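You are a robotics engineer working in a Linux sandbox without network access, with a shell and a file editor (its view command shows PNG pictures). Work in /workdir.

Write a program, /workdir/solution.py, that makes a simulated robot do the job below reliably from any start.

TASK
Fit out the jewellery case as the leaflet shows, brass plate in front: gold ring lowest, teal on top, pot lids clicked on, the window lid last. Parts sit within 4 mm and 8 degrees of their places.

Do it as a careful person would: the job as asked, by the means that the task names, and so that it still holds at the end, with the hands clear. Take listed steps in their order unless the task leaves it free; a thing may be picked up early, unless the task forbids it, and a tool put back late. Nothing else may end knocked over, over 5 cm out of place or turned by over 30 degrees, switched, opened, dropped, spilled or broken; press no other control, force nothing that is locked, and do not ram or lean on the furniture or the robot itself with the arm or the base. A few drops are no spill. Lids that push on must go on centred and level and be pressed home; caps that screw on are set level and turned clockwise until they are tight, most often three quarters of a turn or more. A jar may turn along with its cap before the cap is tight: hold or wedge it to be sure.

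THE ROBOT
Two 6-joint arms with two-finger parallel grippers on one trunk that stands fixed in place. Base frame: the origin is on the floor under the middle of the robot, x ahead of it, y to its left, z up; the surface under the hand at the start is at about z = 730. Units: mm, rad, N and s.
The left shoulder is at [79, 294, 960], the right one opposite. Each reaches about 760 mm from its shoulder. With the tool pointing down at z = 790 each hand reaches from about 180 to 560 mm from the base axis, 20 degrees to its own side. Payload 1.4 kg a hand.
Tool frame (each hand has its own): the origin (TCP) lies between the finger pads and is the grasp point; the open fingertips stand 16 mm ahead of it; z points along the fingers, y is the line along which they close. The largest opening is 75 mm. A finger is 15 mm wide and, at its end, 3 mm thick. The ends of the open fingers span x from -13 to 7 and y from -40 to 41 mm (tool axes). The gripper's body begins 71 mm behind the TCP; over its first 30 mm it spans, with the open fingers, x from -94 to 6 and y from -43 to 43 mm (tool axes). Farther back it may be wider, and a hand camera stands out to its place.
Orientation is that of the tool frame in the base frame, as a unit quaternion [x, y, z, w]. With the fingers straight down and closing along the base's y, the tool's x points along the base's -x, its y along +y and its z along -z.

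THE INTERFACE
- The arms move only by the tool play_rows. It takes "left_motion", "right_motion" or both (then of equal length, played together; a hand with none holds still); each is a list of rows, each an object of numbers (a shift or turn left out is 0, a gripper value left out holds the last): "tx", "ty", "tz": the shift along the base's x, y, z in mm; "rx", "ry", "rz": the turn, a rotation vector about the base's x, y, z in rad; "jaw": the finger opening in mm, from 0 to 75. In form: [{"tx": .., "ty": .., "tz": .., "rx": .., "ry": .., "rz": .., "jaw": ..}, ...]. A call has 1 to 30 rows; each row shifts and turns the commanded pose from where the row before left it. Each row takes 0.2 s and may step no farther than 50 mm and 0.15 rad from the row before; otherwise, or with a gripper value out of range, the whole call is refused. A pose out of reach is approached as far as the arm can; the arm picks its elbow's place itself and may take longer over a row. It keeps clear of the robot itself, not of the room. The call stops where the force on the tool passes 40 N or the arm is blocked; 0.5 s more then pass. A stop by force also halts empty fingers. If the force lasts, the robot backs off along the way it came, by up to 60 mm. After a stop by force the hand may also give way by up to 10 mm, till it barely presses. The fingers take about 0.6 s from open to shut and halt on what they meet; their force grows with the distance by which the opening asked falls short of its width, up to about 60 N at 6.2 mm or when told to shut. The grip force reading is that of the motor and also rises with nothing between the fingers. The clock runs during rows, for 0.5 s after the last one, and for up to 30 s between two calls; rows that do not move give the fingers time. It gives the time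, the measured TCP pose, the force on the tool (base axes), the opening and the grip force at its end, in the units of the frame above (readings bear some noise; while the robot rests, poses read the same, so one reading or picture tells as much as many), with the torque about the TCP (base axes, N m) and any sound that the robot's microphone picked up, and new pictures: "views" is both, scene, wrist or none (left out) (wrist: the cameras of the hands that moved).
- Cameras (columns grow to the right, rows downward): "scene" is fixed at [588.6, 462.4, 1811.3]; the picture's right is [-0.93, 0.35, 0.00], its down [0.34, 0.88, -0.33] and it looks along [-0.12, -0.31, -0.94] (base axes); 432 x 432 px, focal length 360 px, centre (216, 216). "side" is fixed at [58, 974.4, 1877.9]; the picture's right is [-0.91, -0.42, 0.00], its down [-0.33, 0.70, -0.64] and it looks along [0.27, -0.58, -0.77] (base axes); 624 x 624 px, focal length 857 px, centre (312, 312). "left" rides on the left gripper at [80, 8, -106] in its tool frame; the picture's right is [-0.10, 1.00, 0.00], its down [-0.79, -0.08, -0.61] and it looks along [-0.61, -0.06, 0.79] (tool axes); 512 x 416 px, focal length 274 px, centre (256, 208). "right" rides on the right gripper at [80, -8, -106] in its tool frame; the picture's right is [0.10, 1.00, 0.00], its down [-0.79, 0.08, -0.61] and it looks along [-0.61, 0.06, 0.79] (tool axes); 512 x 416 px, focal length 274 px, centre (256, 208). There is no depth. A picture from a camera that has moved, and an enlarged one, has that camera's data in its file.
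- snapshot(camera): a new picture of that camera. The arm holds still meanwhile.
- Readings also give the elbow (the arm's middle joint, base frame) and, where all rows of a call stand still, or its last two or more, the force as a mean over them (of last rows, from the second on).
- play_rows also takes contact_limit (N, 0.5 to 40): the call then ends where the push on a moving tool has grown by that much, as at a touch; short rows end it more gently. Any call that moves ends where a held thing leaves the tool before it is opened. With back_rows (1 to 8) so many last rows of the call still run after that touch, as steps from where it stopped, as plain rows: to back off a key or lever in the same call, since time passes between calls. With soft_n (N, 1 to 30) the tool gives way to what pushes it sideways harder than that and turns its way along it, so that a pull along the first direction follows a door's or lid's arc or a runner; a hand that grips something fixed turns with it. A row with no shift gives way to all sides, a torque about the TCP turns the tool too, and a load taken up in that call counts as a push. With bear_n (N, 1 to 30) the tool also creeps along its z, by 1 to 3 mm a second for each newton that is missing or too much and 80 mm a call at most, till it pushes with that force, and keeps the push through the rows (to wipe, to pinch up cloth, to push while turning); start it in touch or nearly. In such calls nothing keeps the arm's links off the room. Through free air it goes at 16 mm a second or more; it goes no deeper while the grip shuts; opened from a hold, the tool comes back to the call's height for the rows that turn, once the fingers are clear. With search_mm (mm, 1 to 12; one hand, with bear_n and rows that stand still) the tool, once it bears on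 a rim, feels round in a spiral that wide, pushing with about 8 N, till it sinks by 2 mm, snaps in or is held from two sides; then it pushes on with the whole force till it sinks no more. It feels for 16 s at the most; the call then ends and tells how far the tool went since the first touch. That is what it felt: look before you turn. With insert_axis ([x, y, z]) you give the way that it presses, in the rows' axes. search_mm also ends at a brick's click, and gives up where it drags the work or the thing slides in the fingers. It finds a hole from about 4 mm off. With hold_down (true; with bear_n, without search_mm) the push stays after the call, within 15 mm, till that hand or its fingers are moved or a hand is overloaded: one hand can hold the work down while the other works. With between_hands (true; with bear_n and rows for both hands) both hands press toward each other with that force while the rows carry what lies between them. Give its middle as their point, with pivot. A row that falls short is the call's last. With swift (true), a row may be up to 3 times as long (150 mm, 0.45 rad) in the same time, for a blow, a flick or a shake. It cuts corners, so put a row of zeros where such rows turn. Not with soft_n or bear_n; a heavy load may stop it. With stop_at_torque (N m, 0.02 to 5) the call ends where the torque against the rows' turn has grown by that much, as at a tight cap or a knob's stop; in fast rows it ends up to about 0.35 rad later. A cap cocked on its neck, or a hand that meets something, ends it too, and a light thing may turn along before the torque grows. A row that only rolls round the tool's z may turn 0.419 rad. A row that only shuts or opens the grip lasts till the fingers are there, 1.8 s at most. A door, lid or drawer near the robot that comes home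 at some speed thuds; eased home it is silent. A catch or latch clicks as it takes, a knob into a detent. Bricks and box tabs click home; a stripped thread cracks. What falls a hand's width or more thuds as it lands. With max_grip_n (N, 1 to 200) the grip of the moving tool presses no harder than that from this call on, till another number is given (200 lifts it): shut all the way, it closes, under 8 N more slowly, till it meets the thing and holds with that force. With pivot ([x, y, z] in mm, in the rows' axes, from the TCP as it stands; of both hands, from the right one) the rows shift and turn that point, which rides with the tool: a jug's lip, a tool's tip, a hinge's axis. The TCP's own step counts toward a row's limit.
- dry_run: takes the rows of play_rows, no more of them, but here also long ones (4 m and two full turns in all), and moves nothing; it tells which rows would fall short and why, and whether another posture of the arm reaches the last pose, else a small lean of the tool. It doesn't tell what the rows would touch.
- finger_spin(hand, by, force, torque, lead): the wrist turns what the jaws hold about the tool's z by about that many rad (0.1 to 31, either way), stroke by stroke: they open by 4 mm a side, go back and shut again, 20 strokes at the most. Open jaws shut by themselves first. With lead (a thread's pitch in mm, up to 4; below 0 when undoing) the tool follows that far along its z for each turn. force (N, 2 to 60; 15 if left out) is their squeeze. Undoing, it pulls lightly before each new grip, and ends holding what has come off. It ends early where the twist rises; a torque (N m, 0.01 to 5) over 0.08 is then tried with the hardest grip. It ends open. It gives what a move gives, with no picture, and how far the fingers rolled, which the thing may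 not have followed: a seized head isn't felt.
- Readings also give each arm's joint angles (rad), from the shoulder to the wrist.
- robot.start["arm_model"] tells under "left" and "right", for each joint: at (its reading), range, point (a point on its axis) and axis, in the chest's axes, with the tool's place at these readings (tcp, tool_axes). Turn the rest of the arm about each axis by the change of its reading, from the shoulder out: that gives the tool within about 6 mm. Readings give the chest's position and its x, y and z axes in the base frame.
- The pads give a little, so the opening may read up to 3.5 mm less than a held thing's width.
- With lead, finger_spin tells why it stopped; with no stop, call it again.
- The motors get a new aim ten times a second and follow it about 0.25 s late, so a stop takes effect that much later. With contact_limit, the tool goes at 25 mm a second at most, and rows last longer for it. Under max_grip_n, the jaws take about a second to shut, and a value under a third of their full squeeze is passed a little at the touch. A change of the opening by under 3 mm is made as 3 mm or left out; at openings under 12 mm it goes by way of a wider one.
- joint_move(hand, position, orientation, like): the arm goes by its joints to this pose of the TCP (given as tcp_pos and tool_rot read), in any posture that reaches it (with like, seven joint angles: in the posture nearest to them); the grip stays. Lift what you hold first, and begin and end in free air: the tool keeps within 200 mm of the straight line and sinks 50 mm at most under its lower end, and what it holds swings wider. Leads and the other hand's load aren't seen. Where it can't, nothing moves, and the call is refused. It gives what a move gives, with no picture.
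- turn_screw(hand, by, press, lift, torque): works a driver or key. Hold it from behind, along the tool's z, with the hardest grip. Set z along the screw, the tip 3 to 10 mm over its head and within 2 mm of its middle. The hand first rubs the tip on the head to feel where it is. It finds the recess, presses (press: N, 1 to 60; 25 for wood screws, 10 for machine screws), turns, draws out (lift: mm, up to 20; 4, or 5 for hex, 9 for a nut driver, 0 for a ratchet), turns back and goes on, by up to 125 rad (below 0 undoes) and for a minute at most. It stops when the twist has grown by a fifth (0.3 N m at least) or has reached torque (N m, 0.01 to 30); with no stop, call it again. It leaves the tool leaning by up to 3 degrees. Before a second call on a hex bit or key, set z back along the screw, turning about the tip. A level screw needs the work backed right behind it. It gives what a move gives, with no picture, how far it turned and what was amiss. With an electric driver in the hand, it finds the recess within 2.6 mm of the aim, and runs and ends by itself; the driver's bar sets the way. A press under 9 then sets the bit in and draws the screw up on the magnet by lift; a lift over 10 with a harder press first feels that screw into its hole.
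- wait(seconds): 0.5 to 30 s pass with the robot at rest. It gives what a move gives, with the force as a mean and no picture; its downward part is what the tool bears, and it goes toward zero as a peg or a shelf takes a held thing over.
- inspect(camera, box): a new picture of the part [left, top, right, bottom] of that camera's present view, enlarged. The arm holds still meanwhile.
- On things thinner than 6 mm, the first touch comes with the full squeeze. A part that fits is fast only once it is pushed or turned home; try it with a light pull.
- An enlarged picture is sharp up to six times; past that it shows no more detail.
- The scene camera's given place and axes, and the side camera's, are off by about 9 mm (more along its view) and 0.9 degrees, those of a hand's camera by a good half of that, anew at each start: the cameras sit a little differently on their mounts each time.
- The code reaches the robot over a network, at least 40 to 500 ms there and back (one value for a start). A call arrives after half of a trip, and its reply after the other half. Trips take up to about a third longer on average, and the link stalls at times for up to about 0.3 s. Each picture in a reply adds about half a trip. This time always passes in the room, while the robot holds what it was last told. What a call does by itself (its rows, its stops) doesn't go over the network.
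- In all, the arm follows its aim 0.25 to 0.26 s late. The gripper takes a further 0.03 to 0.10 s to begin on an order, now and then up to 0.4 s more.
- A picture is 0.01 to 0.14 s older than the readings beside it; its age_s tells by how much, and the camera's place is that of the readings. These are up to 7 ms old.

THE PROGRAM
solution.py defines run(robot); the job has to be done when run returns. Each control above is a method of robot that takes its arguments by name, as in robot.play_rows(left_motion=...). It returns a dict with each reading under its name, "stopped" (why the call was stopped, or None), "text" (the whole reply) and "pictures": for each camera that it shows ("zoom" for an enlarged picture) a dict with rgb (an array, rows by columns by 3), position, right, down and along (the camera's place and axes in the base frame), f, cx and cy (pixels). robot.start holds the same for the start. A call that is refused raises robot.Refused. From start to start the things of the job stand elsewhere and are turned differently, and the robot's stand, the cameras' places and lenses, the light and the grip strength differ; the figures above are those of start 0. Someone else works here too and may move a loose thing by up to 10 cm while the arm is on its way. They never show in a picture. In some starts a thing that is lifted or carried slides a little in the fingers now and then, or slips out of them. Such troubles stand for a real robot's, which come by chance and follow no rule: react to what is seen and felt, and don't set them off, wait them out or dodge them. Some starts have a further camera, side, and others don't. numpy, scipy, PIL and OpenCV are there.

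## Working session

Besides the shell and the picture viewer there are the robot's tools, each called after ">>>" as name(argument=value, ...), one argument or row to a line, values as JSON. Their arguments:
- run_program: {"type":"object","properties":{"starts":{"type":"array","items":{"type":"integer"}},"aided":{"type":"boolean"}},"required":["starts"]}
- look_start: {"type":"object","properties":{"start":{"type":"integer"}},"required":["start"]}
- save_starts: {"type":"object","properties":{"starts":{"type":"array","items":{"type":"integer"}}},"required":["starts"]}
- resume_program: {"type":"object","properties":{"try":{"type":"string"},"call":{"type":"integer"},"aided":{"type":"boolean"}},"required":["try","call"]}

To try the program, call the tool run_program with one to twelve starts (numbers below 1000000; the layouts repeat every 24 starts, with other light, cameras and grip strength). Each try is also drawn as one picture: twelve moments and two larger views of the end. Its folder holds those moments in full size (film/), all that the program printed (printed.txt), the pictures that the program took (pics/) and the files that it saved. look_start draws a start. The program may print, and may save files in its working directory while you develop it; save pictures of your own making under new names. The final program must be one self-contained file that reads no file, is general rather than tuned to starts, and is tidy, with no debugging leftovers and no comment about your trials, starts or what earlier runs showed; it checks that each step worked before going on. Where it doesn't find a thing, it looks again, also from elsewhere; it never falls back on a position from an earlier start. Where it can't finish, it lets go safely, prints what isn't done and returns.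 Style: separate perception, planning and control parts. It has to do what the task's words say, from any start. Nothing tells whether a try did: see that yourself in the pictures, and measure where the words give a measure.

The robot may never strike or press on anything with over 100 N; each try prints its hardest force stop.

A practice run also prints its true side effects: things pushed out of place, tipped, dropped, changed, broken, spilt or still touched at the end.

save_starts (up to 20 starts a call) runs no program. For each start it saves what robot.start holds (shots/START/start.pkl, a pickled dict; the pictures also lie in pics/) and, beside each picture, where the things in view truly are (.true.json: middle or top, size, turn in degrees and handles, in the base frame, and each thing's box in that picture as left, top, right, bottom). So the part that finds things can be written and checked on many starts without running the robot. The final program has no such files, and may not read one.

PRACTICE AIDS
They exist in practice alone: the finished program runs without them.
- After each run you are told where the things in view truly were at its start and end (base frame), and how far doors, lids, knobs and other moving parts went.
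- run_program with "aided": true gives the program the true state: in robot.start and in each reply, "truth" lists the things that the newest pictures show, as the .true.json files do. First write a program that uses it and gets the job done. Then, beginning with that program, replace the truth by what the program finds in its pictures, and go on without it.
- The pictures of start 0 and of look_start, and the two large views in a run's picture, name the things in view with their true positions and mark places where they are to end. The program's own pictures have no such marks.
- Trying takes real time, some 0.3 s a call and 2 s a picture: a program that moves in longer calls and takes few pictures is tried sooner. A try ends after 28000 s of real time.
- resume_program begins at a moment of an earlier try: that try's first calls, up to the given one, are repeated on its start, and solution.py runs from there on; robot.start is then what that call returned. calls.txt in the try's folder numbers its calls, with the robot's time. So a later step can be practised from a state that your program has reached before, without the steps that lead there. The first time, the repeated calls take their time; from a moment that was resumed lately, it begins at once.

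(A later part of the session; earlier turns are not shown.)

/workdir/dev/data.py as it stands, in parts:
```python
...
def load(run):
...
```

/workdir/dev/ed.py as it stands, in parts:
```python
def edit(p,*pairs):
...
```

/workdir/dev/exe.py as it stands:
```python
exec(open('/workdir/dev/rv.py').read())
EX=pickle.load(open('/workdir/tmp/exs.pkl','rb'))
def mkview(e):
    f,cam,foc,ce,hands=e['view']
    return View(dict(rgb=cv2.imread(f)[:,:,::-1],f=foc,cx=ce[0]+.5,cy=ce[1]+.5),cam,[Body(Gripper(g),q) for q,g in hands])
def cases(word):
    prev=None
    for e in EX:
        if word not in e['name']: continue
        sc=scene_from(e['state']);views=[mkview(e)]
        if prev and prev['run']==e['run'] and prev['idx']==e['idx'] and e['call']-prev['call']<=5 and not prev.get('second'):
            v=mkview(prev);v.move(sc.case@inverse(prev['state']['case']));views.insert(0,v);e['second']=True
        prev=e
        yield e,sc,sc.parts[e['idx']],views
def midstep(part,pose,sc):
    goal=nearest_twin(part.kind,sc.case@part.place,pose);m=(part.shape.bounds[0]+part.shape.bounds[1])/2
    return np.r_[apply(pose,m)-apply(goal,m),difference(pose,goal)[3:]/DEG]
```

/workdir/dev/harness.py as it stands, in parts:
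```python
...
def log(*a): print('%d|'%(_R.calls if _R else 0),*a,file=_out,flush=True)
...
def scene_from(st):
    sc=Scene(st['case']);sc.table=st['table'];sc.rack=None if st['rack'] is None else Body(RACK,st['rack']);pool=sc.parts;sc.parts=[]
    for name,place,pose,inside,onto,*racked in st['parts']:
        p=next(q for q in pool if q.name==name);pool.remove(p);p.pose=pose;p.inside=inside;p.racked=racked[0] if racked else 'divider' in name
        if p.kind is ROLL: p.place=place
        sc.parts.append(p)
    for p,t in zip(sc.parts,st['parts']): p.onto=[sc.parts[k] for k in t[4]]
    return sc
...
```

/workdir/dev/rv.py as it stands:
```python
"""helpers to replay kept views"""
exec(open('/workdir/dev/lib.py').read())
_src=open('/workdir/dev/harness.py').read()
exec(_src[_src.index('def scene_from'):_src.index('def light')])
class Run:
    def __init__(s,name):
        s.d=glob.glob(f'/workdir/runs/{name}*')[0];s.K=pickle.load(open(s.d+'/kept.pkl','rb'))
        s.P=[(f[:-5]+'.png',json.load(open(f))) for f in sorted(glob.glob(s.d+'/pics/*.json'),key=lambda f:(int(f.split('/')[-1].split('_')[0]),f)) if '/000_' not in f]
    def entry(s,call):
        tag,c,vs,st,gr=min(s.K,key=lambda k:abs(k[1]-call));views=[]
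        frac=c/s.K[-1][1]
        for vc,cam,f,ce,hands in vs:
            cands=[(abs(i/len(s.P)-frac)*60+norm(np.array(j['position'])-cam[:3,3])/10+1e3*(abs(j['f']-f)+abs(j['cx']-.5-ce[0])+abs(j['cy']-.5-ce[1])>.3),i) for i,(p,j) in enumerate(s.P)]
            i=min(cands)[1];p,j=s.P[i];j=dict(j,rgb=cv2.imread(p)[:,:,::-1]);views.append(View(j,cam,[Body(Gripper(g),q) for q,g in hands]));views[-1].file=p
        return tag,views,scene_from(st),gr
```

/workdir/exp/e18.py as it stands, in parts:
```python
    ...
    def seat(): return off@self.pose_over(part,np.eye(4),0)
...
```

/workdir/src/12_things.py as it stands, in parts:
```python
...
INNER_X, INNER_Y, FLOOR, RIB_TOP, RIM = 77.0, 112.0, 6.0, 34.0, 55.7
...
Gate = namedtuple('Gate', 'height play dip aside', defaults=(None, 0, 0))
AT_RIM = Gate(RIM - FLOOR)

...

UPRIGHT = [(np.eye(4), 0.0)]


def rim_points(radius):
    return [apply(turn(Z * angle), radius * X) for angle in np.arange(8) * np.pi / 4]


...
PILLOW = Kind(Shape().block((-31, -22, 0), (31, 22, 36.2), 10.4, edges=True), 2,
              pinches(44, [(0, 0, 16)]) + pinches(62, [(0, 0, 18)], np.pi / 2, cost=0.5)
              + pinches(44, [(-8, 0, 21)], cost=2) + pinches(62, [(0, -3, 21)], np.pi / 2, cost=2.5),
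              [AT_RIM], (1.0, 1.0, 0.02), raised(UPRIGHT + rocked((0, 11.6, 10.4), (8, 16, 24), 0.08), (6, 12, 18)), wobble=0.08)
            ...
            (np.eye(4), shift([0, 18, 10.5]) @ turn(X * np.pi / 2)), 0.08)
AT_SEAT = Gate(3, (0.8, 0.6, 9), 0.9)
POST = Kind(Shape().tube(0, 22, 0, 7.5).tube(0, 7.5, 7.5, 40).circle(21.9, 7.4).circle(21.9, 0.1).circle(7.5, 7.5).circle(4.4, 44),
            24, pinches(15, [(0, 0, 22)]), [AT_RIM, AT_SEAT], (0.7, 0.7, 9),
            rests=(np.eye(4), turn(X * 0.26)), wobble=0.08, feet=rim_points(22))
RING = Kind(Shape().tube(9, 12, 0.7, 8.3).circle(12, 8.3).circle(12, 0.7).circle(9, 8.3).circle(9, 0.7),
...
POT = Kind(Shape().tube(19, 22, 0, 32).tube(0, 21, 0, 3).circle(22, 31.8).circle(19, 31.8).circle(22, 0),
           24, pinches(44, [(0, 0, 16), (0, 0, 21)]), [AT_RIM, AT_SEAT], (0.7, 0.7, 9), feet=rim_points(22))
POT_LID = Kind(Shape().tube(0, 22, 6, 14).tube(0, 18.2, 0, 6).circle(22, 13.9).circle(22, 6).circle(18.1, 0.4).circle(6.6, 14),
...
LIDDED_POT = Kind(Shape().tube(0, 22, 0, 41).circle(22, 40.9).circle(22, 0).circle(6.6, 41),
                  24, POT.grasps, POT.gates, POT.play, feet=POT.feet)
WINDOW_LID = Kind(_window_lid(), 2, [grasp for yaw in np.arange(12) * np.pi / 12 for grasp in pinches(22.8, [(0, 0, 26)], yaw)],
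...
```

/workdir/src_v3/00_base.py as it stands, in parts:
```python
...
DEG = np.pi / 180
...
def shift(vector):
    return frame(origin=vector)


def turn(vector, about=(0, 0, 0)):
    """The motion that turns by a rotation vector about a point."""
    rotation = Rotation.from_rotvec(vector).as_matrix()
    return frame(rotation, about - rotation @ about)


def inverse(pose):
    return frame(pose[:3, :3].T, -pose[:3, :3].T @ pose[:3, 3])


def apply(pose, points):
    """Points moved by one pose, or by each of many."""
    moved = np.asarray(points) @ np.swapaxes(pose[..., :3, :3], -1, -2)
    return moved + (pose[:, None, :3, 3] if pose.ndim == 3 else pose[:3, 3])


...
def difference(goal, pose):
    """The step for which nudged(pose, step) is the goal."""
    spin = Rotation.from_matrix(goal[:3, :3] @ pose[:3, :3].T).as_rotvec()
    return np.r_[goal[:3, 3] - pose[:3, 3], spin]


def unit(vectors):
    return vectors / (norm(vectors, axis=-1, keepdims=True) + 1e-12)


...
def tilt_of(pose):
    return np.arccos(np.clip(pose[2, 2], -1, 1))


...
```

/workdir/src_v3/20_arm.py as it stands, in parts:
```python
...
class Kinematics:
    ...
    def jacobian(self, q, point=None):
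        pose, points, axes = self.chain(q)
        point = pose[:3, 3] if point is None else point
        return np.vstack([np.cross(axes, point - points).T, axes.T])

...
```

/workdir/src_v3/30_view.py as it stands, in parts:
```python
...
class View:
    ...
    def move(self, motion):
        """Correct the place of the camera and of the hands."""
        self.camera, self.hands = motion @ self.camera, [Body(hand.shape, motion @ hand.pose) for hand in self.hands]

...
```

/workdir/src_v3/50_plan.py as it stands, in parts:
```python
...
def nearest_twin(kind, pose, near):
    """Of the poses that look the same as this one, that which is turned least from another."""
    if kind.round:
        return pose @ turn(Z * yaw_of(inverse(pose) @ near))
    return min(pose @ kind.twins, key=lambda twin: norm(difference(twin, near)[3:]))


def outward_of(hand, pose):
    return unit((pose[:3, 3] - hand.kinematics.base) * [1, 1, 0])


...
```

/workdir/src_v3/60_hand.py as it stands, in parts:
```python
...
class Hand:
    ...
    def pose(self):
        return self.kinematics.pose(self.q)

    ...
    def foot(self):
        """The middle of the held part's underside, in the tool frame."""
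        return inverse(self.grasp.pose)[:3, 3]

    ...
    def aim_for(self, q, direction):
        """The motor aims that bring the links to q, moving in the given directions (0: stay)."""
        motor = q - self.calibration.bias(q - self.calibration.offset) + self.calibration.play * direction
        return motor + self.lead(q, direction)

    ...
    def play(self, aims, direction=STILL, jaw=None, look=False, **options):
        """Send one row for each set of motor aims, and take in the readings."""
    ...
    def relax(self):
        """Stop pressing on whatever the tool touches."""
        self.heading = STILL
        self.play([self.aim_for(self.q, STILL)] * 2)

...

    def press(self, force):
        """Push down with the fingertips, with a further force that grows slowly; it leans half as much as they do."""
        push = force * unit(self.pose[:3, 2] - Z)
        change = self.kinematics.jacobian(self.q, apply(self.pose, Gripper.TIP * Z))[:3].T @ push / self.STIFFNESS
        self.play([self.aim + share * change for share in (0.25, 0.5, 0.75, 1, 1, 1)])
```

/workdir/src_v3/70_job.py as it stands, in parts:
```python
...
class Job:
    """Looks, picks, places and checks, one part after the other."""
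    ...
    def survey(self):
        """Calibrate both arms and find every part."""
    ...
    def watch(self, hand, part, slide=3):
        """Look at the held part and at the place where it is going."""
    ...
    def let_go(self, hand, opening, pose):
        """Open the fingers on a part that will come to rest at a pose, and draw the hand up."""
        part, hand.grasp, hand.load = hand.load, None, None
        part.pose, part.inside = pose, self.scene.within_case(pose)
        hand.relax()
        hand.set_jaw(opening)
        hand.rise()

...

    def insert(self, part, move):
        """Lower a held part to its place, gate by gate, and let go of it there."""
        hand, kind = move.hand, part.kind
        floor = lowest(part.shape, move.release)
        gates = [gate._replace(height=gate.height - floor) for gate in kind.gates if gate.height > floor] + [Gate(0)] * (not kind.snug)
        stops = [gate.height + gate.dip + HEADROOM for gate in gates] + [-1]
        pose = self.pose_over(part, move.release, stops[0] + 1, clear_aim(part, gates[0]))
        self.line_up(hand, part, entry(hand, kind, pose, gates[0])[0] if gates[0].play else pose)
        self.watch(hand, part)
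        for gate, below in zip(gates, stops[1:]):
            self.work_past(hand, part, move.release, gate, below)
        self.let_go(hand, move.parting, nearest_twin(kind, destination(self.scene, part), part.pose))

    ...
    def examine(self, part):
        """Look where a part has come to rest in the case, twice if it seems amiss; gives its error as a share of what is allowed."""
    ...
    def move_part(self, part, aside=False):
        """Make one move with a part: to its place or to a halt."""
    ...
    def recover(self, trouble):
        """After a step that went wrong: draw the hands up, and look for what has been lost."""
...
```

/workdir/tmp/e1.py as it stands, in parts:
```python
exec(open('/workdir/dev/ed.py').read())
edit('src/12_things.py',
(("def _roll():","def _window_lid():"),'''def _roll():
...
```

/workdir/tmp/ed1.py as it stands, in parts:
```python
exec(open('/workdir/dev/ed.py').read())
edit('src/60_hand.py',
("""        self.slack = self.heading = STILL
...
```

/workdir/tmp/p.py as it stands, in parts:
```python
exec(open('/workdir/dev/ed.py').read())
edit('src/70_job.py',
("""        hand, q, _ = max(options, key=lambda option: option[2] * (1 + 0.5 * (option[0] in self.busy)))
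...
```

```bash
cd /workdir; grep -h "plan ring roll" runs/034_*/out.txt | grep -v halt | cut -c1-100 | awk '{print $(NF-2),$(NF-1)}' | sort | uniq -c; grep "GATE ring roll" runs/034_*/out.txt | sed 's/runs.034_start//; s/.out.txt//' | cut -c1-130
```

```text
     25 h0 t13
      3 h0 t18
     10 h16 t0
      2 h4 t18
107:317|   GATE ring roll 50 try 0 to 37.2: 38.3 38.3 [-3.1 -2.5 38.3 -0.5 19.9 -2.2]
107:329|   GATE ring roll 34 try 0 to 3.2: 3.1 3.1 [-1.4 -3.5  3.1 19.1 21.6  4.3]
107:337|   GATE ring roll 0 try 0 to -1.0: 0.5 0.5 [-0.7 -0.0  0.5  8.9 20.1  4.0]
107:366|   GATE ring roll 50 try 0 to 37.2: 38.1 38.1 [-3.2  3.5 38.1 -7.7 19.6  4.9]
107:377|   GATE ring roll 34 try 0 to 3.2: 4.9 4.9 [-0.9  4.0  4.9  7.3 14.0  1.8]
107:386|   GATE ring roll 0 try 0 to -1.0: 1.6 1.6 [-0.7  0.0  1.6  4.9  8.4  0.2]
107:455|   GATE ring roll 34 try 0 to 21.2: 19.5 19.5 [ -3.4  -0.6  19.5 -12.6   5.9   2.5]
107:463|   GATE ring roll 18 try 0 to 3.2: 2.3 2.3 [ 0.0 -0.5  2.3 10.4 18.3 -5.2]
107:470|   GATE ring roll 0 try 0 to -1.0: -1.0 -1.0 [ 0.2 -0.4 -1.0 15.2 21.1  1.7]
109:403|   GATE ring roll 50 try 0 to 37.2: 37.0 37.0 [ -3.4  -3.6  37.0  12.3 -13.0  -7.5]
109:417|   GATE ring roll 34 try 0 to 3.2: 1.4 1.4 [ -0.1  -4.2   1.4 -20.1 -26.1 -13.9]
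109:425|   GATE ring roll 0 try 0 to -1.0: 0.6 0.6 [ 0.4 -0.5  0.6 -2.4  7.6  5.4]
109:526|   GATE ring roll 50 try 0 to 37.2: 36.3 36.3 [ -2.8   4.8  36.3  -5.6 -19.7   1.2]
109:537|   GATE ring roll 34 try 0 to 3.2: 5.5 5.5 [ -3.3   3.6   5.5 -14.2  -7.7  -4.6]
109:545|   GATE ring roll 0 try 0 to -1.0: 2.3 2.3 [-0.7 -0.5  2.3  8.1  2.9  4.6]
109:677|   GATE ring roll 34 try 0 to 21.2: 18.9 18.9 [ -2.8  -0.0  18.9 -14.5 -15.3  -2.5]
109:687|   GATE ring roll 18 try 0 to 3.2: 5.6 5.6 [ -0.8   0.1   5.6 -16.3 -24.6  -4.4]
109:695|   GATE ring roll 0 try 0 to -1.0: -1.4 -1.4 [ -0.0  -0.3  -1.4 -20.9 -39.5   4.5]
111:346|   GATE ring roll 50 try 0 to 37.2: 35.5 35.5 [ -0.9  -4.0  35.5   2.3 -25.8 -12.4]
111:361|   GATE ring roll 34 try 0 to 3.2: 7.3 7.3 [ 4.1 -2.5  7.3 -7.8 20.0  6.2]
111:382|   GATE ring roll 34 try 1 to 3.2: 8.2 8.2 [ 6.0 -2.4  8.2 11.2 -1.9  0.8]
111:401|   GATE ring roll 34 try 2 to 3.2: 8.5 8.5 [ 3.3 -3.3  8.5  4.4  3.3 -1.8]
111:422|   GATE ring roll 34 try 3 to 3.2: 8.4 8.4 [ 3.1 -3.5  8.4  6.2 -5.4 -8.3]
111:444|   GATE ring roll 34 try 4 to 3.2: 5.2 5.2 [  4.3  -3.0   5.2 -14.0  59.3  11.0]
111:456|   GATE ring roll 0 try 0 to -1.0: 5.7 5.7 [ 3.2 -1.2  5.7  4.3 30.3  9.5]
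111:469|   GATE ring roll 0 try 1 to -1.0: 7.8 7.8 [  6.7  -0.0   7.8   0.7 -24.3   3.3]
111:483|   GATE ring roll 0 try 2 to -1.0: 7.3 7.3 [  6.3   0.2   7.3  11.7 -11.8   6.7]
111:503|   GATE ring roll 50 try 0 to 37.2: 40.1 40.1 [-8.0 -2.7 40.1  7.5 18.8  3.6]
111:516|   GATE ring roll 34 try 0 to 3.2: 5.4 5.4 [ 4.5 -3.7  5.4 -1.6 13.0  4.3]
111:524|   GATE ring roll 0 try 0 to -1.0: 7.0 7.0 [  3.7   0.5   7.0   1.0 -42.1  -3.0]
111:539|   GATE ring roll 0 try 1 to -1.0: 7.4 7.4 [  6.2   0.3   7.4  12.8 -46.1  10.3]
111:554|   GATE ring roll 0 try 2 to -1.0: 7.7 7.7 [  8.8   0.2   7.7  16.5 -33.0  16.1]
111:569|   GATE ring roll 50 try 0 to 37.2: 38.6 38.6 [ -1.9  -4.7  38.6  17.0 -42.6 -20.8]
111:584|   GATE ring roll 34 try 0 to 3.2: 8.0 8.0 [ 5.3 -3.2  8.0 -8.9 10.1 11.1]
111:605|   GATE ring roll 34 try 1 to 3.2: 6.6 6.6 [ 5.5 -3.4  6.6  2.3 28.3  1.6]
112:336|   GATE ring roll 50 try 0 to 37.2: 35.2 35.2 [ -0.5  -4.5  35.2   6.6 -29.0  -8.0]
112:349|   GATE ring roll 34 try 0 to 3.2: 5.5 5.5 [ -2.2  -5.3   5.5  29.8 -22.3   5.5]
112:356|   GATE ring roll 0 try 0 to -1.0: 0.3 0.3 [-1.5  0.2  0.3 -7.6  3.3  2.1]
112:425|   GATE ring roll 50 try 0 to 37.2: 36.5 36.5 [ -2.4   3.1  36.5  10.6 -13.5   4.7]
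112:438|   GATE ring roll 34 try 0 to 3.2: 7.2 7.2 [ -1.9   4.0   7.2 -19.2 -11.0  -1.7]
112:458|   GATE ring roll 34 try 1 to 3.2: 5.4 5.4 [ -0.3   3.8   5.4  26.3 -14.5   4.0]
112:467|   GATE ring roll 0 try 0 to -1.0: 5.3 5.3 [-1.1 -0.6  5.3 -7.6 16.4  4.8]
112:481|   GATE ring roll 0 try 1 to -1.0: 3.0 3.0 [-0.2  0.1  3.0  3.7 -6.4 -1.5]
112:547|   GATE ring roll 34 try 0 to 21.2: 17.8 17.8 [-4.4  2.9 17.8 -3.1  9.2  0.5]
112:558|   GATE ring roll 18 try 0 to 3.2: 1.8 1.8 [ 0.7 -0.6  1.8 15.5  9.6 -1.0]
112:564|   GATE ring roll 0 try 0 to -1.0: -0.0 -0.0 [ 1.3 -0.5 -0.0 18.3 10.2 -4.6]
113:302|   GATE ring roll 50 try 0 to 37.2: 38.2 38.2 [ -4.7  -3.8  38.2 -14.1 -16.4  -7.2]
113:316|   GATE ring roll 34 try 0 to 3.2: 4.8 4.8 [-2.2 -3.7  4.8  1.5 13.4 14.3]
113:325|   GATE ring roll 0 try 0 to -1.0: 0.8 0.8 [  3.9   1.4   0.8 -17.1 -32.7 -26.6]
113:419|   GATE ring roll 50 try 0 to 37.2: 38.1 38.1 [ -0.3  -4.5  38.1  -3.6 -21.2  11.3]
113:432|   GATE ring roll 34 try 0 to 3.2: 1.7 1.7 [ -0.9  -2.7   1.7 -14.9 -14.3  -1.1]
113:440|   GATE ring roll 0 try 0 to -1.0: 1.7 1.7 [  0.9  -2.4   1.7   3.7 -16.8  -3.9]
113:483|   GATE ring roll 50 try 0 to 37.2: 37.4 37.4 [-6.0 -1.6 37.4 10.7  8.2  4.0]
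113:498|   GATE ring roll 34 try 0 to 3.2: 1.3 1.3 [ 0.9 -3.9  1.3 15.8 33.0 -2.2]
113:508|   GATE ring roll 0 try 0 to -1.0: 2.1 2.1 [  0.7  -2.6   2.1 -25.1 -30.0   7.0]
115:394|   GATE ring roll 50 try 0 to 37.2: 38.8 38.8 [-0.0 -4.5 38.8 -5.5  1.7 -0.9]
115:407|   GATE ring roll 34 try 0 to 3.2: 1.8 1.8 [ 1.3 -5.3  1.8 -0.4 16.0 -2.1]
115:413|   GATE ring roll 0 try 0 to -1.0: 1.1 1.1 [-0.3  0.3  1.1 -4.3 -6.9  0.6]
115:551|   GATE ring roll 50 try 0 to 37.2: 35.2 35.2 [ -2.7   3.9  35.2 -11.9 -22.8  -6.8]
115:564|   GATE ring roll 34 try 0 to 3.2: 2.1 2.1 [ -3.5   3.6   2.1 -21.0 -11.2  -0.3]
115:573|   GATE ring roll 0 try 0 to -1.0: 1.8 1.8 [-1.6 -0.1  1.8 11.2  4.8  6.4]
115:639|   GATE ring roll 34 try 0 to 21.2: 22.6 22.6 [ -3.8   0.6  22.6   2.5 -13.4  -1.5]
115:650|   GATE ring roll 18 try 0 to 3.2: 9.5 9.5 [  1.1  -0.2   9.5 -10.2  13.3   1.7]
115:665|   GATE ring roll 18 try 1 to 3.2: 2.4 2.4 [ -2.4  -0.3   2.4   3.5 -15.8   2.1]
115:672|   GATE ring roll 0 try 0 to -1.0: 2.4 2.4 [ -0.5  -0.3   2.4   6.1 -28.5  -0.4]
116:303|   GATE ring roll 50 try 0 to 37.2: 36.7 36.7 [ -4.2  -4.5  36.7 -12.0 -34.1   5.6]
116:316|   GATE ring roll 34 try 0 to 3.2: 1.1 1.1 [-2.4 -2.6  1.1 12.0 46.7 14.0]
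116:325|   GATE ring roll 0 try 0 to -1.0: 2.2 2.2 [ 0.3 -0.1  2.2 -4.8 -9.9 -7.5]
116:471|   GATE ring roll 50 try 0 to 37.2: 38.8 38.8 [  0.1   3.6  38.8   2.8 -13.3  -1.1]
116:485|   GATE ring roll 34 try 0 to 3.2: 2.2 2.2 [ 3.8  3.5  2.2  2.0 -2.7  1.0]
116:490|   GATE ring roll 0 try 0 to -1.0: 1.0 1.0 [ -2.1   0.3   1.0   4.2   6.3 -10.5]
116:556|   GATE ring roll 34 try 0 to 21.2: 21.8 21.8 [  0.1   0.1  21.8   2.2  15.3   6.1]
116:567|   GATE ring roll 18 try 0 to 3.2: 3.7 3.7 [ 0.8 -0.3  3.7  2.7 28.5  3.6]
116:573|   GATE ring roll 0 try 0 to -1.0: 0.2 0.2 [ -5.7   0.6   0.2  -7.3  62.3 -12.4]
97:358|   GATE ring roll 46 try 0 to 33.2: 30.9 30.9 [ -6.2  -4.8  30.9 -10.4 -30.2  10.1]
97:370|   GATE ring roll 30 try 0 to 3.2: 0.2 0.2 [ 0.5 -4.2  0.2 -6.7 11.9  5.7]
97:376|   GATE ring roll 0 try 0 to -1.0: -1.8 -1.8 [-0.5  0.0 -1.8 -2.6 -0.2 -1.6]
97:437|   GATE ring roll 50 try 0 to 37.2: 37.2 37.2 [ -2.6   3.3  37.2 -12.1 -10.5  -2.1]
97:450|   GATE ring roll 34 try 0 to 3.2: 5.7 5.7 [ 0.6  4.1  5.7 -5.2 -6.2 10.6]
97:457|   GATE ring roll 0 try 0 to -1.0: 1.7 1.7 [ -1.3  -1.8   1.7  -1.2 -34.0   8.2]
97:520|   GATE ring roll 34 try 0 to 21.2: 22.2 22.2 [ -3.0   0.1  22.2  12.9 -12.1   2.8]
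97:531|   GATE ring roll 18 try 0 to 3.2: 2.3 2.3 [ -0.0   0.7   2.3 -16.2 -26.6   3.0]
97:538|   GATE ring roll 0 try 0 to -1.0: -0.1 -0.1 [ -0.2   0.2  -0.1 -22.6 -27.9  -1.8]
98:304|   GATE ring roll 50 try 0 to 37.2: 38.2 38.2 [ -1.9  -2.9  38.2  -9.0 -15.9  -8.3]
98:317|   GATE ring roll 34 try 0 to 3.2: 1.9 1.9 [ -2.2  -3.5   1.9 -19.6   1.6   1.1]
98:325|   GATE ring roll 0 try 0 to -1.0: 1.1 1.1 [ -1.2   0.7   1.1  -0.5 -25.4  -0.9]
98:360|   GATE ring roll 50 try 0 to 37.2: 37.3 37.3 [-2.9  3.1 37.3 16.6 19.3 -2.9]
98:374|   GATE ring roll 34 try 0 to 3.2: 4.9 4.9 [  2.9   4.6   4.9 -18.9 -17.2  19.1]
98:387|   GATE ring roll 0 try 0 to -1.0: 1.2 1.2 [ -1.8  -0.5   1.2  23.7  52.2 -17.8]
98:422|   GATE ring roll 34 try 0 to 21.2: 19.4 19.4 [-4.4 -0.6 19.4 -2.9 15.2  7.8]
98:432|   GATE ring roll 18 try 0 to 3.2: 4.2 4.2 [ 1.5  0.3  4.2  5.3 11.4 -1.6]
98:439|   GATE ring roll 0 try 0 to -1.0: -2.1 -2.1 [ 1.2 -0.1 -2.1  1.1 18.3 -2.4]
```

```bash
cd /workdir; cat exp/e18.py; cat dev/harness.py; grep -n "class Friction" -A45 src/*.py | cut -d- -f3- | cut -c1-170
```

```text
PARTCAP=900;TIMECAP=1500
_rng=np.random.default_rng(int(time.time()*1e3)%100000);_mode=['A']
_insert=Job.insert
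def insert(self,part,move):
    hand,kind=move.hand,part.kind
    if kind not in (POT,POST): return _insert(self,part,move)
    a=_rng.uniform(0,6.3);off=shift(2*np.array([np.cos(a),np.sin(a),0]))
    def seat(): return off@self.pose_over(part,np.eye(4),0)
    out=outward_of(hand,seat())
    log('MODE',_mode[0],part.name,'offset',off[:2,3]@np.c_[out[:2],np.cross(Z,out)[:2]],describe(move,part,self.scene))
    tol=np.array([1,1,1,.025,.025,.1])
    def show(tag): 
        d=difference(hand.pose@inverse(hand.grasp.pose),self.pose_over(part,np.eye(4),0));log('  ',tag,'out %.1f lat %.1f z %.1f'%(d[:3]@out,d[:3]@np.cross(Z,out),d[2]),d[3:]/DEG,hand.force)
    if _mode[0]=='A':
        hand.go(straight(hand.pose,shift(40*Z)@seat()@hand.grasp.pose),speed=10)
        self.watch(hand,part)
        hand.sink(shift(4.5*Z)@seat()@hand.grasp.pose,hand.foot,tol,8);hand.relax();show('before')
        t=_R.time
        r=hand.robot.play_rows(**{hand.side+'_motion':[{}]*6},bear_n=8,search_mm=5,insert_axis=[0,0,-1])
        hand.partner.take_in(r);hand.take_in(r);show('after %.0fs'%(_R.time-t))
        hand.restart();show('restart')
    else:
        def tipped(o,h):
            s=seat();return shift(o*out+h*Z)@turn(-np.cross(Z,out)*10*DEG,s[:3,3]-22*out)@s@hand.grasp.pose
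        hand.go(straight(hand.pose,tipped(4,36)),speed=10)
        self.watch(hand,part)
        edge=apply(inverse(tipped(0,0)),seat()[:3,3]-22*out)
        hand.sink(tipped(4,5),edge,tol,8);show('low')
        hand.trim(tipped(4,4),edge,tol,2);show('trim')
        hand.sink(tipped(4,-3.5),edge,tol,3.5);show('down')
        for o in (0,-4):
            hand.creep(tipped(o,-1.5),edge,tol);show('drag')
    self.let_go(hand,move.parting,nearest_twin(kind,destination(self.scene,part),part.pose))
Job.insert=insert
def experiment(job):
    job.survey()
    sc=job.scene;k=int(_rng.integers(2))
    pots=[p for p in sc.parts if p.kind is POT]+[p for p in sc.parts if p.kind is POST]
    for part in pots*3:
        _mode[0]='AB'[k%2];k+=1
        if part is pots[-1]: k+=1
        try:
            job.move_part(part)
            while not part.inside: job.move_part(part)
            e=job.examine(part);d=difference(part.pose,nearest_twin(part.kind,sc.case@part.place,part.pose))
            log('RESULT',_mode[0],part.name,d[:3],'tilt %.1f'%(tilt_of(part.pose)/DEG))
        except Trouble as t: log('TROUBLE',t);job.recover(t)

import time,pickle,base64,traceback,zlib,os
np.set_printoptions(precision=1,suppress=True,linewidth=220,floatmode='fixed',sign=' ')
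_out=open('out.txt','w');_t0=time.time();_kept=[];_creeps=[];_hops=[];_R=None;os.makedirs('k',exist_ok=True)
def log(*a): print('%d|'%(_R.calls if _R else 0),*a,file=_out,flush=True)
PARTCAP=330;TIMECAP=9000
class Proxy:
    def __init__(s,robot,start,calls): s.r=robot;s.start=start;s.Refused=robot.Refused;s.calls=s.mark=calls;s.time=0;s.truth={}
    def __getattr__(s,n):
        def f(**k):
            s.calls+=1
            if s.calls-s.mark>PARTCAP or time.time()-_t0>TIMECAP: log('CAP');raise Stop
            r=getattr(s.r,n)(**k);s.time=r.get('time',s.time)
            for p in (r.get('pictures') or {}).values(): p['call']=s.calls
            extra=[l[:260] for l in r['text'].split('\n') if l.strip() and not l.startswith(('picture','left joints allow','right joints allow','time:','stops so far','left_','right_','chest '))]
            if n not in('inspect','snapshot') and (r.get('stopped') or extra): log('   TEXT',r.get('stopped'),extra)
            if r.get('truth'): s.truth=r['truth']
            return r
        return f
_vi=View.__init__
def _vinit(s,picture,camera,hands=()): _vi(s,picture,camera,hands);s.call=picture.get('call',0)
View.__init__=_vinit
def keep(tag,views,bodies):
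    ims=[]
    for v in views:
        im=np.ascontiguousarray(v.rgb[:,:,::-1])
        for b in bodies:
            if not v.sees(apply(b.pose,b.shape.ridges[::7,:3])).any(): continue
            for p in v.outline(b.shape,b.pose,[o for o in bodies if o is not b],spacing=6).pixels: cv2.circle(im,tuple(int(round(c*16)) for c in p),10,(0,255,255),-1,cv2.LINE_AA,4)
        cv2.putText(im,'%d %s'%(v.call,tag),(3,410),0,.5,(255,255,255),1);ims.append(im)
    while len(ims)>2 and len(ims)%3: ims.append(ims[0]*0)
    cv2.imwrite('k/%04d.jpg'%_R.calls,np.vstack([np.hstack(ims[i:i+3]) for i in range(0,len(ims),3)]),[1,88])
    _kept.append((tag,_R.calls,[(v.call,v.camera,v.focal,v.centre,[(h.pose,h.shape.gap) for h in v.hands]) for v in views],scene_state(_J.scene),[h.grasp and tuple(h.grasp) for h in _J.hands]))
def describe(m,p,sc):
    t=p.pose@m.start@m.grasp.pose;g=(m.release if m.halt else destination(sc,p)@m.release)
    rel='halt(%d,%d)t%d'%(*g[:2,3],tilt_of(g)/DEG) if m.halt else 'h%d t%d'%(lowest(p.shape,m.release)+.5,tilt_of(m.release)/DEG+.5)
    mis=min(norm(difference(m.start@tw,np.eye(4))[3:]) for tw in p.kind.twins)/DEG
    return '%s w%d o%d s%d/%d%s %s c%.1f'%(m.hand.side[0].upper(),m.grasp.width,m.opening,np.arccos(min(1,-t[2,2]))/DEG+.5,np.arccos(min(1,-(g@m.grasp.pose)[2,2]))/DEG+.5,' mis%d'%mis if mis>1 else '',rel,m.cost)
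def scene_state(sc): return dict(case=sc.case,table=sc.table,rack=sc.rack and sc.rack.pose,parts=[(p.name,p.place,p.pose,p.inside,[sc.parts.index(o) for o in p.onto],p.racked) for p in sc.parts])
def scene_from(st):
    sc=Scene(st['case']);sc.table=st['table'];sc.rack=None if st['rack'] is None else Body(RACK,st['rack']);pool=sc.parts;sc.parts=[]
    for name,place,pose,inside,onto,*racked in st['parts']:
        p=next(q for q in pool if q.name==name);pool.remove(p);p.pose=pose;p.inside=inside;p.racked=racked[0] if racked else 'divider' in name
        if p.kind is ROLL: p.place=place
        sc.parts.append(p)
    for p,t in zip(sc.parts,st['parts']): p.onto=[sc.parts[k] for k in t[4]]
    return sc
def light(r): return {k:v for k,v in r.items() if k not in('pictures','truth')}
class Stop(Exception): pass
def checkpoint(job,part):
    if part.inside: return
    k=job.scene.parts.index(part)
    start=light(_R.start);start['pictures']={s:{a:b for a,b in _R.start['pictures'][s].items() if a!='rgb'} for s in('left','right')}
    st=dict(start=start,calls=_R.calls,scene=scene_state(job.scene),busy=[h in job.busy for h in job.hands],
            hands=[dict(kicks=h.kicks,command=h.command,heading=h.heading,motor=h.motor,aim=h.aim,slack=h.slack,reply=light(h.reply),dev=h.calibration.deviations,terms=h.friction.terms,spread=h.friction.spread) for h in job.hands])
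    pickle.dump(st,open('ck%d.pkl'%k,'wb'));pickle.dump(_kept,open('kept.pkl','wb'));pickle.dump(_hops,open('hops.pkl','wb'))
    log('=== %d %s  sim %d real %d cpu %d'%(k,part.name,_R.time,time.time()-_t0,time.process_time()))
    _R.mark=_R.calls
    if k>=STOP: raise Stop
def run(robot):
    global _R,_J
    st=pickle.loads(zlib.decompress(base64.b64decode(STATE))) if STATE else None
    if st:
        for p in st['start']['pictures'].values(): p['rgb']=np.zeros((416,512,3),np.uint8)
    _R=Proxy(robot,st['start'] if st else robot.start,st['calls'] if st else 0);_J=job=Job(_R)
    if st:
        job.scene=scene_from(st['scene']);job.busy={h for h,b in zip(job.hands,st['busy']) if b}
        for h,d in zip(job.hands,st['hands']):
            h.motor,h.aim,h.slack,h.reply,h.picture=d['motor'],d['aim'],d['slack'],d['reply'],None;h.command=d.get('command',h.kinematics.pose(d['aim']));h.calibration.adopt(d['dev']);h.kicks=d.get('kicks',h.kicks);h.heading=d.get('heading',STILL);h.friction.terms,h.friction.spread=d['terms'],d['spread']
    try:
        if 'experiment' in globals(): experiment(job)
        else:
            try: job.do()
            except Trouble as t: log('GIVE UP',t);print('GIVE UP',t)
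            job.withdraw()
    except Stop: print('dev stop')
    except Exception: log(traceback.format_exc());print(traceback.format_exc()[-300:])
    log('END sim %d real %d cpu %d'%(_R.time,time.time()-_t0,time.process_time()));pickle.dump(_kept,open('kept.pkl','wb'));pickle.dump(_hops,open('hops.pkl','wb'))
src/22_calib.py:72:class Friction:
    """How far each motor's aim must lead it for the joint to move; learnt from every free move."""

    # Per joint: lead in the direction of travel, steady sag, and the growth of both with the load.
    MEAN = np.array([[5, 0, 0, 0], [25, -4, 2, -1], [17, 0, 0, 0], [21, -2, 0, 0], [16, 0, 0, 0], [15, 0, 0, 0]]) / 1e3
    SPREAD = np.array([[2, 1.5, 0.1, 0.1], [5, 6, 1.2, 1.2], [4, 5, 0.1, 0.1], [4, 3, 5, 5], [4, 2, 0.1, 0.1], [3, 2, 0.1, 0.1]]) / 1e3
    NOISE = np.array([2, 4, 5, 4, 2, 2.5]) / 1e3
    USUAL_LOAD = np.array([0, 10, 5.3, 0.3, 0, 0])

    def __init__(self, kinematics):
        self.kinematics = kinematics
        self.terms = self.MEAN.copy()
        self.spread = np.array([np.diag(row ** 2) for row in self.SPREAD])

    def _features(self, q, direction):
        load = self.kinematics.weight_torques(q) - self.USUAL_LOAD
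        return np.c_[direction, np.ones(6), direction * load, load]

    def lead(self, q, direction):
        return np.sum(self.terms * self._features(q, direction), axis=1)

    def learn(self, q, direction, excess):
        """Take in by how much the leads of the moving joints were larger than expected."""
        for joint, features in enumerate(self._features(q, direction)):
            if direction[joint]:
                gain = self.spread[joint] @ features
                variance = features @ gain + self.NOISE[joint] ** 2
                surprise = np.clip(excess[joint], *(2 * np.sqrt(variance) * np.array([-1, 1])))
                self.terms[joint] += gain * surprise / variance
                self.spread[joint] += np.diag(self.SPREAD[joint] ** 2) / 300 - np.outer(gain, gain) / variance
```

```bash
cd /workdir; cat > tmp/e2.py <<'EOF'
exec(open('/workdir/dev/ed.py').read())
edit('src/12_things.py',
('''UPRIGHT = [(np.eye(4), 0.0)]
''','''UPRIGHT = [(np.eye(4), 0.0)]

# A round foot goes into its seat tipped, so that one edge dips in with room to spare, and is then slid home.
NESTING = [(turn(Z * yaw) @ shift(-3 * Y) @ turn(-X * 12 * DEG, 22 * Y), 0.3 * np.cos(yaw) ** 2) for yaw in np.arange(8) * np.pi / 4]
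'''),
("AT_RIM = Gate(RIM - FLOOR)","AT_RIM, AT_SEAT = Gate(RIM - FLOOR), Gate(3)"),
("AT_SEAT = Gate(3, (0.8, 0.6, 9), 0.9)\n",""),
("[AT_RIM, AT_SEAT], (0.7, 0.7, 9),\n            rests=","[AT_RIM, AT_SEAT], (0.9, 0.9, 9), NESTING,\n            rests="),
("[AT_RIM, AT_SEAT], (0.7, 0.7, 9), feet=rim_points(22))","[AT_RIM, AT_SEAT], (0.9, 0.9, 9), NESTING, feet=rim_points(22))"),
("24, POT.grasps, POT.gates, POT.play, feet=POT.feet)","24, POT.grasps, POT.gates, POT.play, NESTING, feet=POT.feet)"),
)
edit('src/60_hand.py',
('''    def press(self, force):''','''    def yield_to(self, forces, point):
        """Let a point on the tool follow one force after the other, with every motor aimed just past its friction."""
        torques = np.array(forces) @ self.kinematics.jacobian(self.q, point)[:3]
        self.play([self.aim_for(self.q, np.clip(torque / 40, -1, 1)) + torque / self.STIFFNESS for torque in torques])

    def press(self, force):'''))
edit('src/70_job.py',
('''    def insert(self, part, move):''','''    def nest(self, hand, part):
        """Slide a tipped part along the floor, wriggling it, until its low edge lies against the wall of its seat."""
        onward = unit(part.pose[:3, 2] * [1, 1, 0])
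        pushes = [(0, 0)] * 2 + [(1, 0), (2, 0), (2.6, 0), (3.2, 0)] + [(3.2, 1.2)] * 2 + [(3.2, -1.2)] * 2 + [(3.2, 0)] * 2
        hand.relax()
        hand.yield_to([along * onward + across * np.cross(Z, onward) - 2 * Z for along, across in pushes],
                      min(apply(part.pose, part.kind.feet), key=lambda foot: foot[2]))

    def insert(self, part, move):'''),
('''        self.let_go(hand, move.parting, nearest_twin(kind, destination(self.scene, part), part.pose))''','''        if kind.releases is NESTING:
            self.nest(hand, part)
        self.let_go(hand, move.parting, nearest_twin(kind, destination(self.scene, part), part.pose))'''))
EOF
python3 tmp/e2.py
cat > exp/e19.py <<'EOF'
PARTCAP=1200;TIMECAP=1500
_rng=np.random.default_rng(int(time.time()*1e3)%100000);_off=[np.zeros(3)]
_dest=destination
def destination(scene,part): return shift(_off[0])@_dest(scene,part)
def _truth(part):
    T=_R.truth;T=T if isinstance(T,list) else sum([v if isinstance(v,list) else [v] for v in T.values()],[])
    w=part.name.split()[0] if part.kind is POT else 'post'
    out={}
    for t in T:
        n=t.get('name','')
        if (w in n and ('pot' in n or 'post' in n)) or 'case' in n: out[n]={k:v for k,v in t.items() if k not in('box','name','size','handles')}
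    return out
_nest=Job.nest
def nest(self,hand,part):
    on=unit(part.pose[:3,2]*[1,1,0]);ac=np.cross(Z,on);out=outward_of(hand,part.pose)
    def show(tag):
        p=hand.pose@inverse(hand.grasp.pose);e=min(apply(p,22*np.c_[np.cos(np.arange(72)/11.46),np.sin(np.arange(72)/11.46),np.zeros(72)]),key=lambda f:f[2])
        s=_dest(self.scene,part)[:3,3];d=p[:3,3]-s
        log('  ',tag,'along %.1f across %.1f low z %.1f tilt %.1f'%(d@on,d@ac,e[2]-s[2],tilt_of(p)/DEG),hand.force)
    log('NEST',part.name,hand.side,'dir %.0f'%(np.arctan2(np.cross(out,on)[2],out@on)/DEG),'offset along %.1f across %.1f'%(_off[0]@on,_off[0]@ac))
    show('before');_nest(self,hand,part);show('pushed');hand.relax();show('relaxed');self.watch(hand,part);show('seen')
Job.nest=nest
def experiment(job):
    job.survey()
    sc=job.scene
    pots=[p for p in sc.parts if p.kind is POT]+[p for p in sc.parts if p.kind is POST]
    for part in pots*4:
        a=_rng.uniform(0,6.3);_off[0]=2*np.array([np.cos(a),np.sin(a),0])
        try:
            job.move_part(part)
            while not part.inside: job.move_part(part)
            _off[0]=np.zeros(3)
            e=job.examine(part);d=difference(part.pose,nearest_twin(part.kind,sc.case@part.place,part.pose))
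            log('RESULT',part.name,d[:3],'tilt %.1f'%(tilt_of(part.pose)/DEG),_truth(part))
        except Trouble as t: log('TROUBLE',t);job.recover(t)
EOF
python3 - <<'EOF'
import glob,json,pickle
f=sorted(glob.glob('/workdir/shots/*/start.pkl'))[0]
print(open(sorted(glob.glob('/workdir/shots/*/pics/*scene*.true.json'))[0]).read()[:700])
EOF
grep -rn "truth" /workdir/exp/*.py | head -5
```

```text
{"time_s": 0.0, "things": [{"name": "walnut jewellery case", "centre": [539.0, 170.0, 764.0], "size": [240.0, 172.0, 56.0], "yaw": -89.0, "tilt": 0, "foot_top_z": [736.0, 792.0], "box": [151, 194, 234, 291]}, {"name": "long divider", "centre": [425.0, 448.0, 758.0], "size": [223.0, 5.0, 34.0], "yaw": -89.0, "tilt": 0, "foot_top_z": [741.0, 775.0], "box": [247, 280, 283, 357]}, {"name": "short divider", "centre": [385.0, 447.0, 758.0], "size": [153.0, 5.0, 34.0], "yaw": -89.0, "tilt": 0, "foot_top_z": [741.0, 775.0], "box": [264, 286, 290, 339]}, {"name": "short divider", "centre": [345.0, 447.0, 758.0], "size": [153.0, 5.0, 34.0], "yaw": -89.0, "tilt": 0, "foot_top_z": [741.0, 775.0], "box":
/workdir/exp/e19.py:5:def _truth(part):
/workdir/exp/e19.py:6:    T=_R.truth;T=T if isinstance(T,list) else sum([v if isinstance(v,list) else [v] for v in T.values()],[])
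/workdir/exp/e19.py:34:            log('RESULT',part.name,d[:3],'tilt %.1f'%(tilt_of(part.pose)/DEG),_truth(part))
/workdir/exp/e3.py:3:    tr={t['name']:t for t in robot.start['truth']} if isinstance(robot.start['truth'],list) else robot.start['truth']
/workdir/exp/e3.py:4:    pickle.dump(robot.start['truth'],open('truth.pkl','wb'))
```

```bash
cd /workdir; python3 tmp/t3.py pillow; grep "examine pillow\|GATE pillow 0\|plan pillow" runs/034_*/out.txt | sed 's/runs.034_start//; s/.out.txt//' | cut -c1-130
```

```text
107 583 7 1  |*82 -2.0 -0.6 -0.0 -0.1 0.1 -1.8 | 82 | 82
109 620 6 1  |*75 0.9 0.2 0.5 -0.0 -0.9 1.6 | 74 | 74
112 304 4 1  |*78 -1.1 -0.8 -0.8 0.3 -0.0 0.9 | 79 | 79
112 989 4 1  |*61 -1.2 -0.3 0.4 -0.9 0.3 0.2 | 59 | 52
115 488 5 1  |*67 1.5 -1.0 -0.2 -0.3 -0.1 -2.0 | 70 | 69
115 1463 5 1  |*67 1.0 -0.7 0.2 -0.6 -0.2 -2.2 | 65 | 56
116 412 5 1  |*68 1.5 -1.6 1.0 -0.6 -0.4 -0.4 | 70 | 69
116 1217 5 1  |*68 2.9 -1.8 0.1 -1.7 -0.5 -1.2 | 68 | 68
116 1219 5 2  |*68 2.9 -1.8 -0.0 -1.7 -0.4 -1.2 | 68 | 67
97 327 4 1  |*59 -2.7 -1.5 -0.3 -0.4 -0.0 2.8 | 58 | 58
97 330 4 2  |*53 -2.8 -1.6 0.5 -0.7 -0.2 2.8 | 54 | 54
97 1005 4 1  |*59 -2.8 -1.5 0.2 -0.1 -0.0 2.8 | 48 | 48
97 1007 4 2  |*69 -2.8 -1.5 0.1 -0.2 0.1 2.9 | 69 | 69
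107:504|  plan pillow R w62 o75 s24/30 halt(493,5)t0 c5.9
107:534|  plan pillow L w44 o64 s15/17 h0 t8 c1.7
107:536|  plan pillow L w44 o64 s21/24 h0 t8 c2.1
107:577|   GATE pillow 0 try 0 to -1.0: 1.8 1.8 [  1.1  -0.7   1.8   1.8 -12.1   1.0]
107:583|  examine pillow left 82 95 [-2.1 -0.6 -0.0 -0.1  0.4 -1.8]
109:551|  plan pillow R w44 o64 s30/30 halt(499,-51)t0 c11.1
109:579|  plan pillow L w44 o64 s38/41 h12 t16 c7.1
109:614|   GATE pillow 0 try 0 to -1.0: 2.3 2.3 [  1.2   0.1   2.3 -14.6 -52.9  29.0]
109:620|  examine pillow left 74 106 [ 1.2  0.2  0.6 -0.6 -1.0  1.6]
112:258|  plan pillow R w44 o64 s7/11 h0 t8 c1.6
112:298|   GATE pillow 0 try 0 to -1.0: 2.0 2.0 [ -0.1  -0.9   2.0   1.4 -23.2   8.0]
112:304|  examine pillow right 79 119 [-1.1 -0.6 -1.0  0.5  0.1  0.9]
112:989|  examine pillow left 59 131 [-1.6 -0.6 -0.1 -0.7  1.8  0.2]
115:419|  plan pillow R w44 o64 s38/38 halt(412,226)t0 c12.8
115:421|  plan pillow R w44 o64 s37/38 halt(412,226)t0 c12.7
115:444|  plan pillow L w44 o64 s23/33 h18 t24 c8.1
115:482|   GATE pillow 0 try 0 to -1.0: -2.8 -2.8 [ -2.7   0.7  -2.8 -13.8 -52.8  -0.2]
115:488|  examine pillow left 70 111 [ 1.5 -1.2 -0.3 -0.7 -0.1 -2.1]
115:1463|  examine pillow left 65 107 [ 1.0 -1.3 -0.1 -1.4  0.2 -2.3]
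116:336|  plan pillow R w44 o64 s45/45 halt(365,272)t0 c7.0
116:359|  plan pillow L w44 o64 s8/11 h0 t8 c2.1
116:406|   GATE pillow 0 try 0 to -1.0: 2.0 2.0 [ 5.8 -1.9  2.0 13.6 26.4 -9.2]
116:412|  examine pillow left 70 106 [ 1.2 -2.0  1.4 -1.2  0.2 -0.8]
116:1217|  examine pillow left 68 124 [ 3.1 -2.3  0.1 -1.8 -0.8 -1.1]
116:1219|  examine pillow left 68 203 [ 3.0 -2.3  0.0 -1.8 -0.5 -1.2]
97:264|  plan pillow R w44 o64 s33/31 h0 t8 c6.0
97:266|  plan pillow R w44 o64 s31/38 mis8 h6 t8 c6.8
97:284|  plan pillow R w44 o64 s46/38 mis9 h6 t8 c7.5
97:321|   GATE pillow 0 try 0 to -1.0: -1.9 -1.9 [-0.9  0.1 -1.9 -9.1 17.5  9.3]
97:327|  examine pillow right 58 124 [-2.3 -3.1  1.9 -2.7 -2.7  2.3]
97:330|  examine pillow right 54 251 [-2.7 -1.9  0.6 -0.7 -0.4  2.8]
97:1005|  examine pillow left 48 145 [-2.8 -0.4 -0.6  4.8  0.2  3.4]
97:1007|  examine pillow left 69 231 [-2.8 -1.5  0.1 -0.2  0.1  2.9]
```

```bash
cd /workdir; cat > tmp/t4.py <<'EOF'
exec(open('/workdir/dev/rv.py').read())
for d in sorted(glob.glob('/workdir/runs/03[0-5]_*')):
    try: K=pickle.load(open(d+'/kept.pkl','rb'))
    except Exception: continue
    for a,b in zip(K,K[1:]):
        if a[0]=='watch pillow' and b[0]=='examine pillow':
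            sa,sb=scene_from(a[3]),scene_from(b[3]);pa=[p for p in sa.parts if p.kind is PILLOW][0]
            l=inverse(sa.case)@pa.pose;mid=apply(l,18.1*Z)-apply(pa.place,18.1*Z)
            up=l[:3,2];ang=np.arcsin(up[0]);sg=np.sign(ang)
            ctr=apply(l,10.4*Z)+0;  # arc centre on the low side
            ax=l[:3,1]*np.sign(l[0,1])*sg;c=ctr+11.6*ax
            rest=c[0]-11.6*sg-pa.place[0,3]
            ex=[x for x in open(d+'/out.txt') if x.startswith('%d|'%b[1]) and 'examine pillow' in x]
            print(d[14:],'lean %.0f'%(ang/DEG),'low z %.1f'%(c[2]-10.4-FLOOR),'pivot %.1f rolled %.1f'%(rest,rest-10.4*ang),'y %.1f'%mid[1],ex[0].split('[')[1][:16] if ex else '')
EOF
python3 tmp/t4.py; grep -h "examine teal ring" runs/03[34]_*/out.txt | cut -c1-100
```

```text
032_start48 lean -11 low z 2.4 pivot 1.4 rolled 3.3 y -0.0 -1.6 -0.4  0.2 -
032_start51 lean -10 low z 2.4 pivot 0.7 rolled 2.5 y -0.3 -0.8 -1.5 -0.2 -
032_start53 lean -25 low z 17.1 pivot -1.1 rolled 3.5 y 1.3 -0.2 -2.1  2.0 -
032_start55 lean -9 low z 2.9 pivot 0.6 rolled 2.3 y -0.2  0.3  2.8 -0.1 -
032_start57 lean -9 low z 2.6 pivot 1.2 rolled 2.8 y 0.9 -0.1  1.6 -0.6 -
032_start62 lean -7 low z 3.3 pivot 1.4 rolled 2.7 y 0.4  2.3  1.7 -0.3 -
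034_start107 lean -9 low z 1.6 pivot 1.0 rolled 2.6 y -0.7 -2.1 -0.6 -0.0 -
034_start109 lean -19 low z 13.5 pivot 0.9 rolled 4.3 y 0.1  1.2  0.2  0.6 -
034_start112 lean -9 low z 1.7 pivot -0.3 rolled 1.4 y -0.9 -1.1 -0.6 -1.0  
034_start115 lean -27 low z 14.4 pivot -2.9 rolled 2.0 y 1.0  1.5 -1.2 -0.3 -
034_start116 lean -6 low z 2.5 pivot 6.1 rolled 7.2 y -2.0  1.2 -2.0  1.4 -
034_start97 lean -7 low z 4.3 pivot -0.7 rolled 0.6 y 0.2 -2.3 -3.1  1.9 -
693|  examine teal ring left 79 123 [-1.2 -0.3 -1.6 -0.1  1.0 -0.0]
832|  examine teal ring left 83 120 [-0.7  0.9 -2.9 -0.6 -1.1 -0.0]
687|  examine teal ring left 79 115 [ 1.2  1.1 -0.4 -2.1  1.0  0.0]
999|  examine teal ring left 75 103 [ 2.9  0.7 -2.7 -0.9  0.4  0.0]
1001|  examine teal ring left 55 243 [ 0.9  1.9  1.0  1.9  2.5 -0.0]
813|  examine teal ring left 70 123 [ 0.5 -0.5 -1.9 -0.4  0.1 -0.0]
1474|  examine teal ring left 73 122 [ 0.2 -1.1 -3.0 -1.3 -0.7 -0.0]
705|  examine teal ring left 75 105 [ 2.8  0.5 -2.0 -0.1 -0.3  0.0]
1224|  examine teal ring left 81 108 [ 2.8  0.7 -2.1 -0.0 -0.0  0.0]
669|  examine teal ring left 79 104 [-0.8  1.9 -1.9  0.1 -1.6 -0.0]
1020|  examine teal ring left 78 92 [-1.4  1.4 -1.3 -0.1 -0.5 -0.0]
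```

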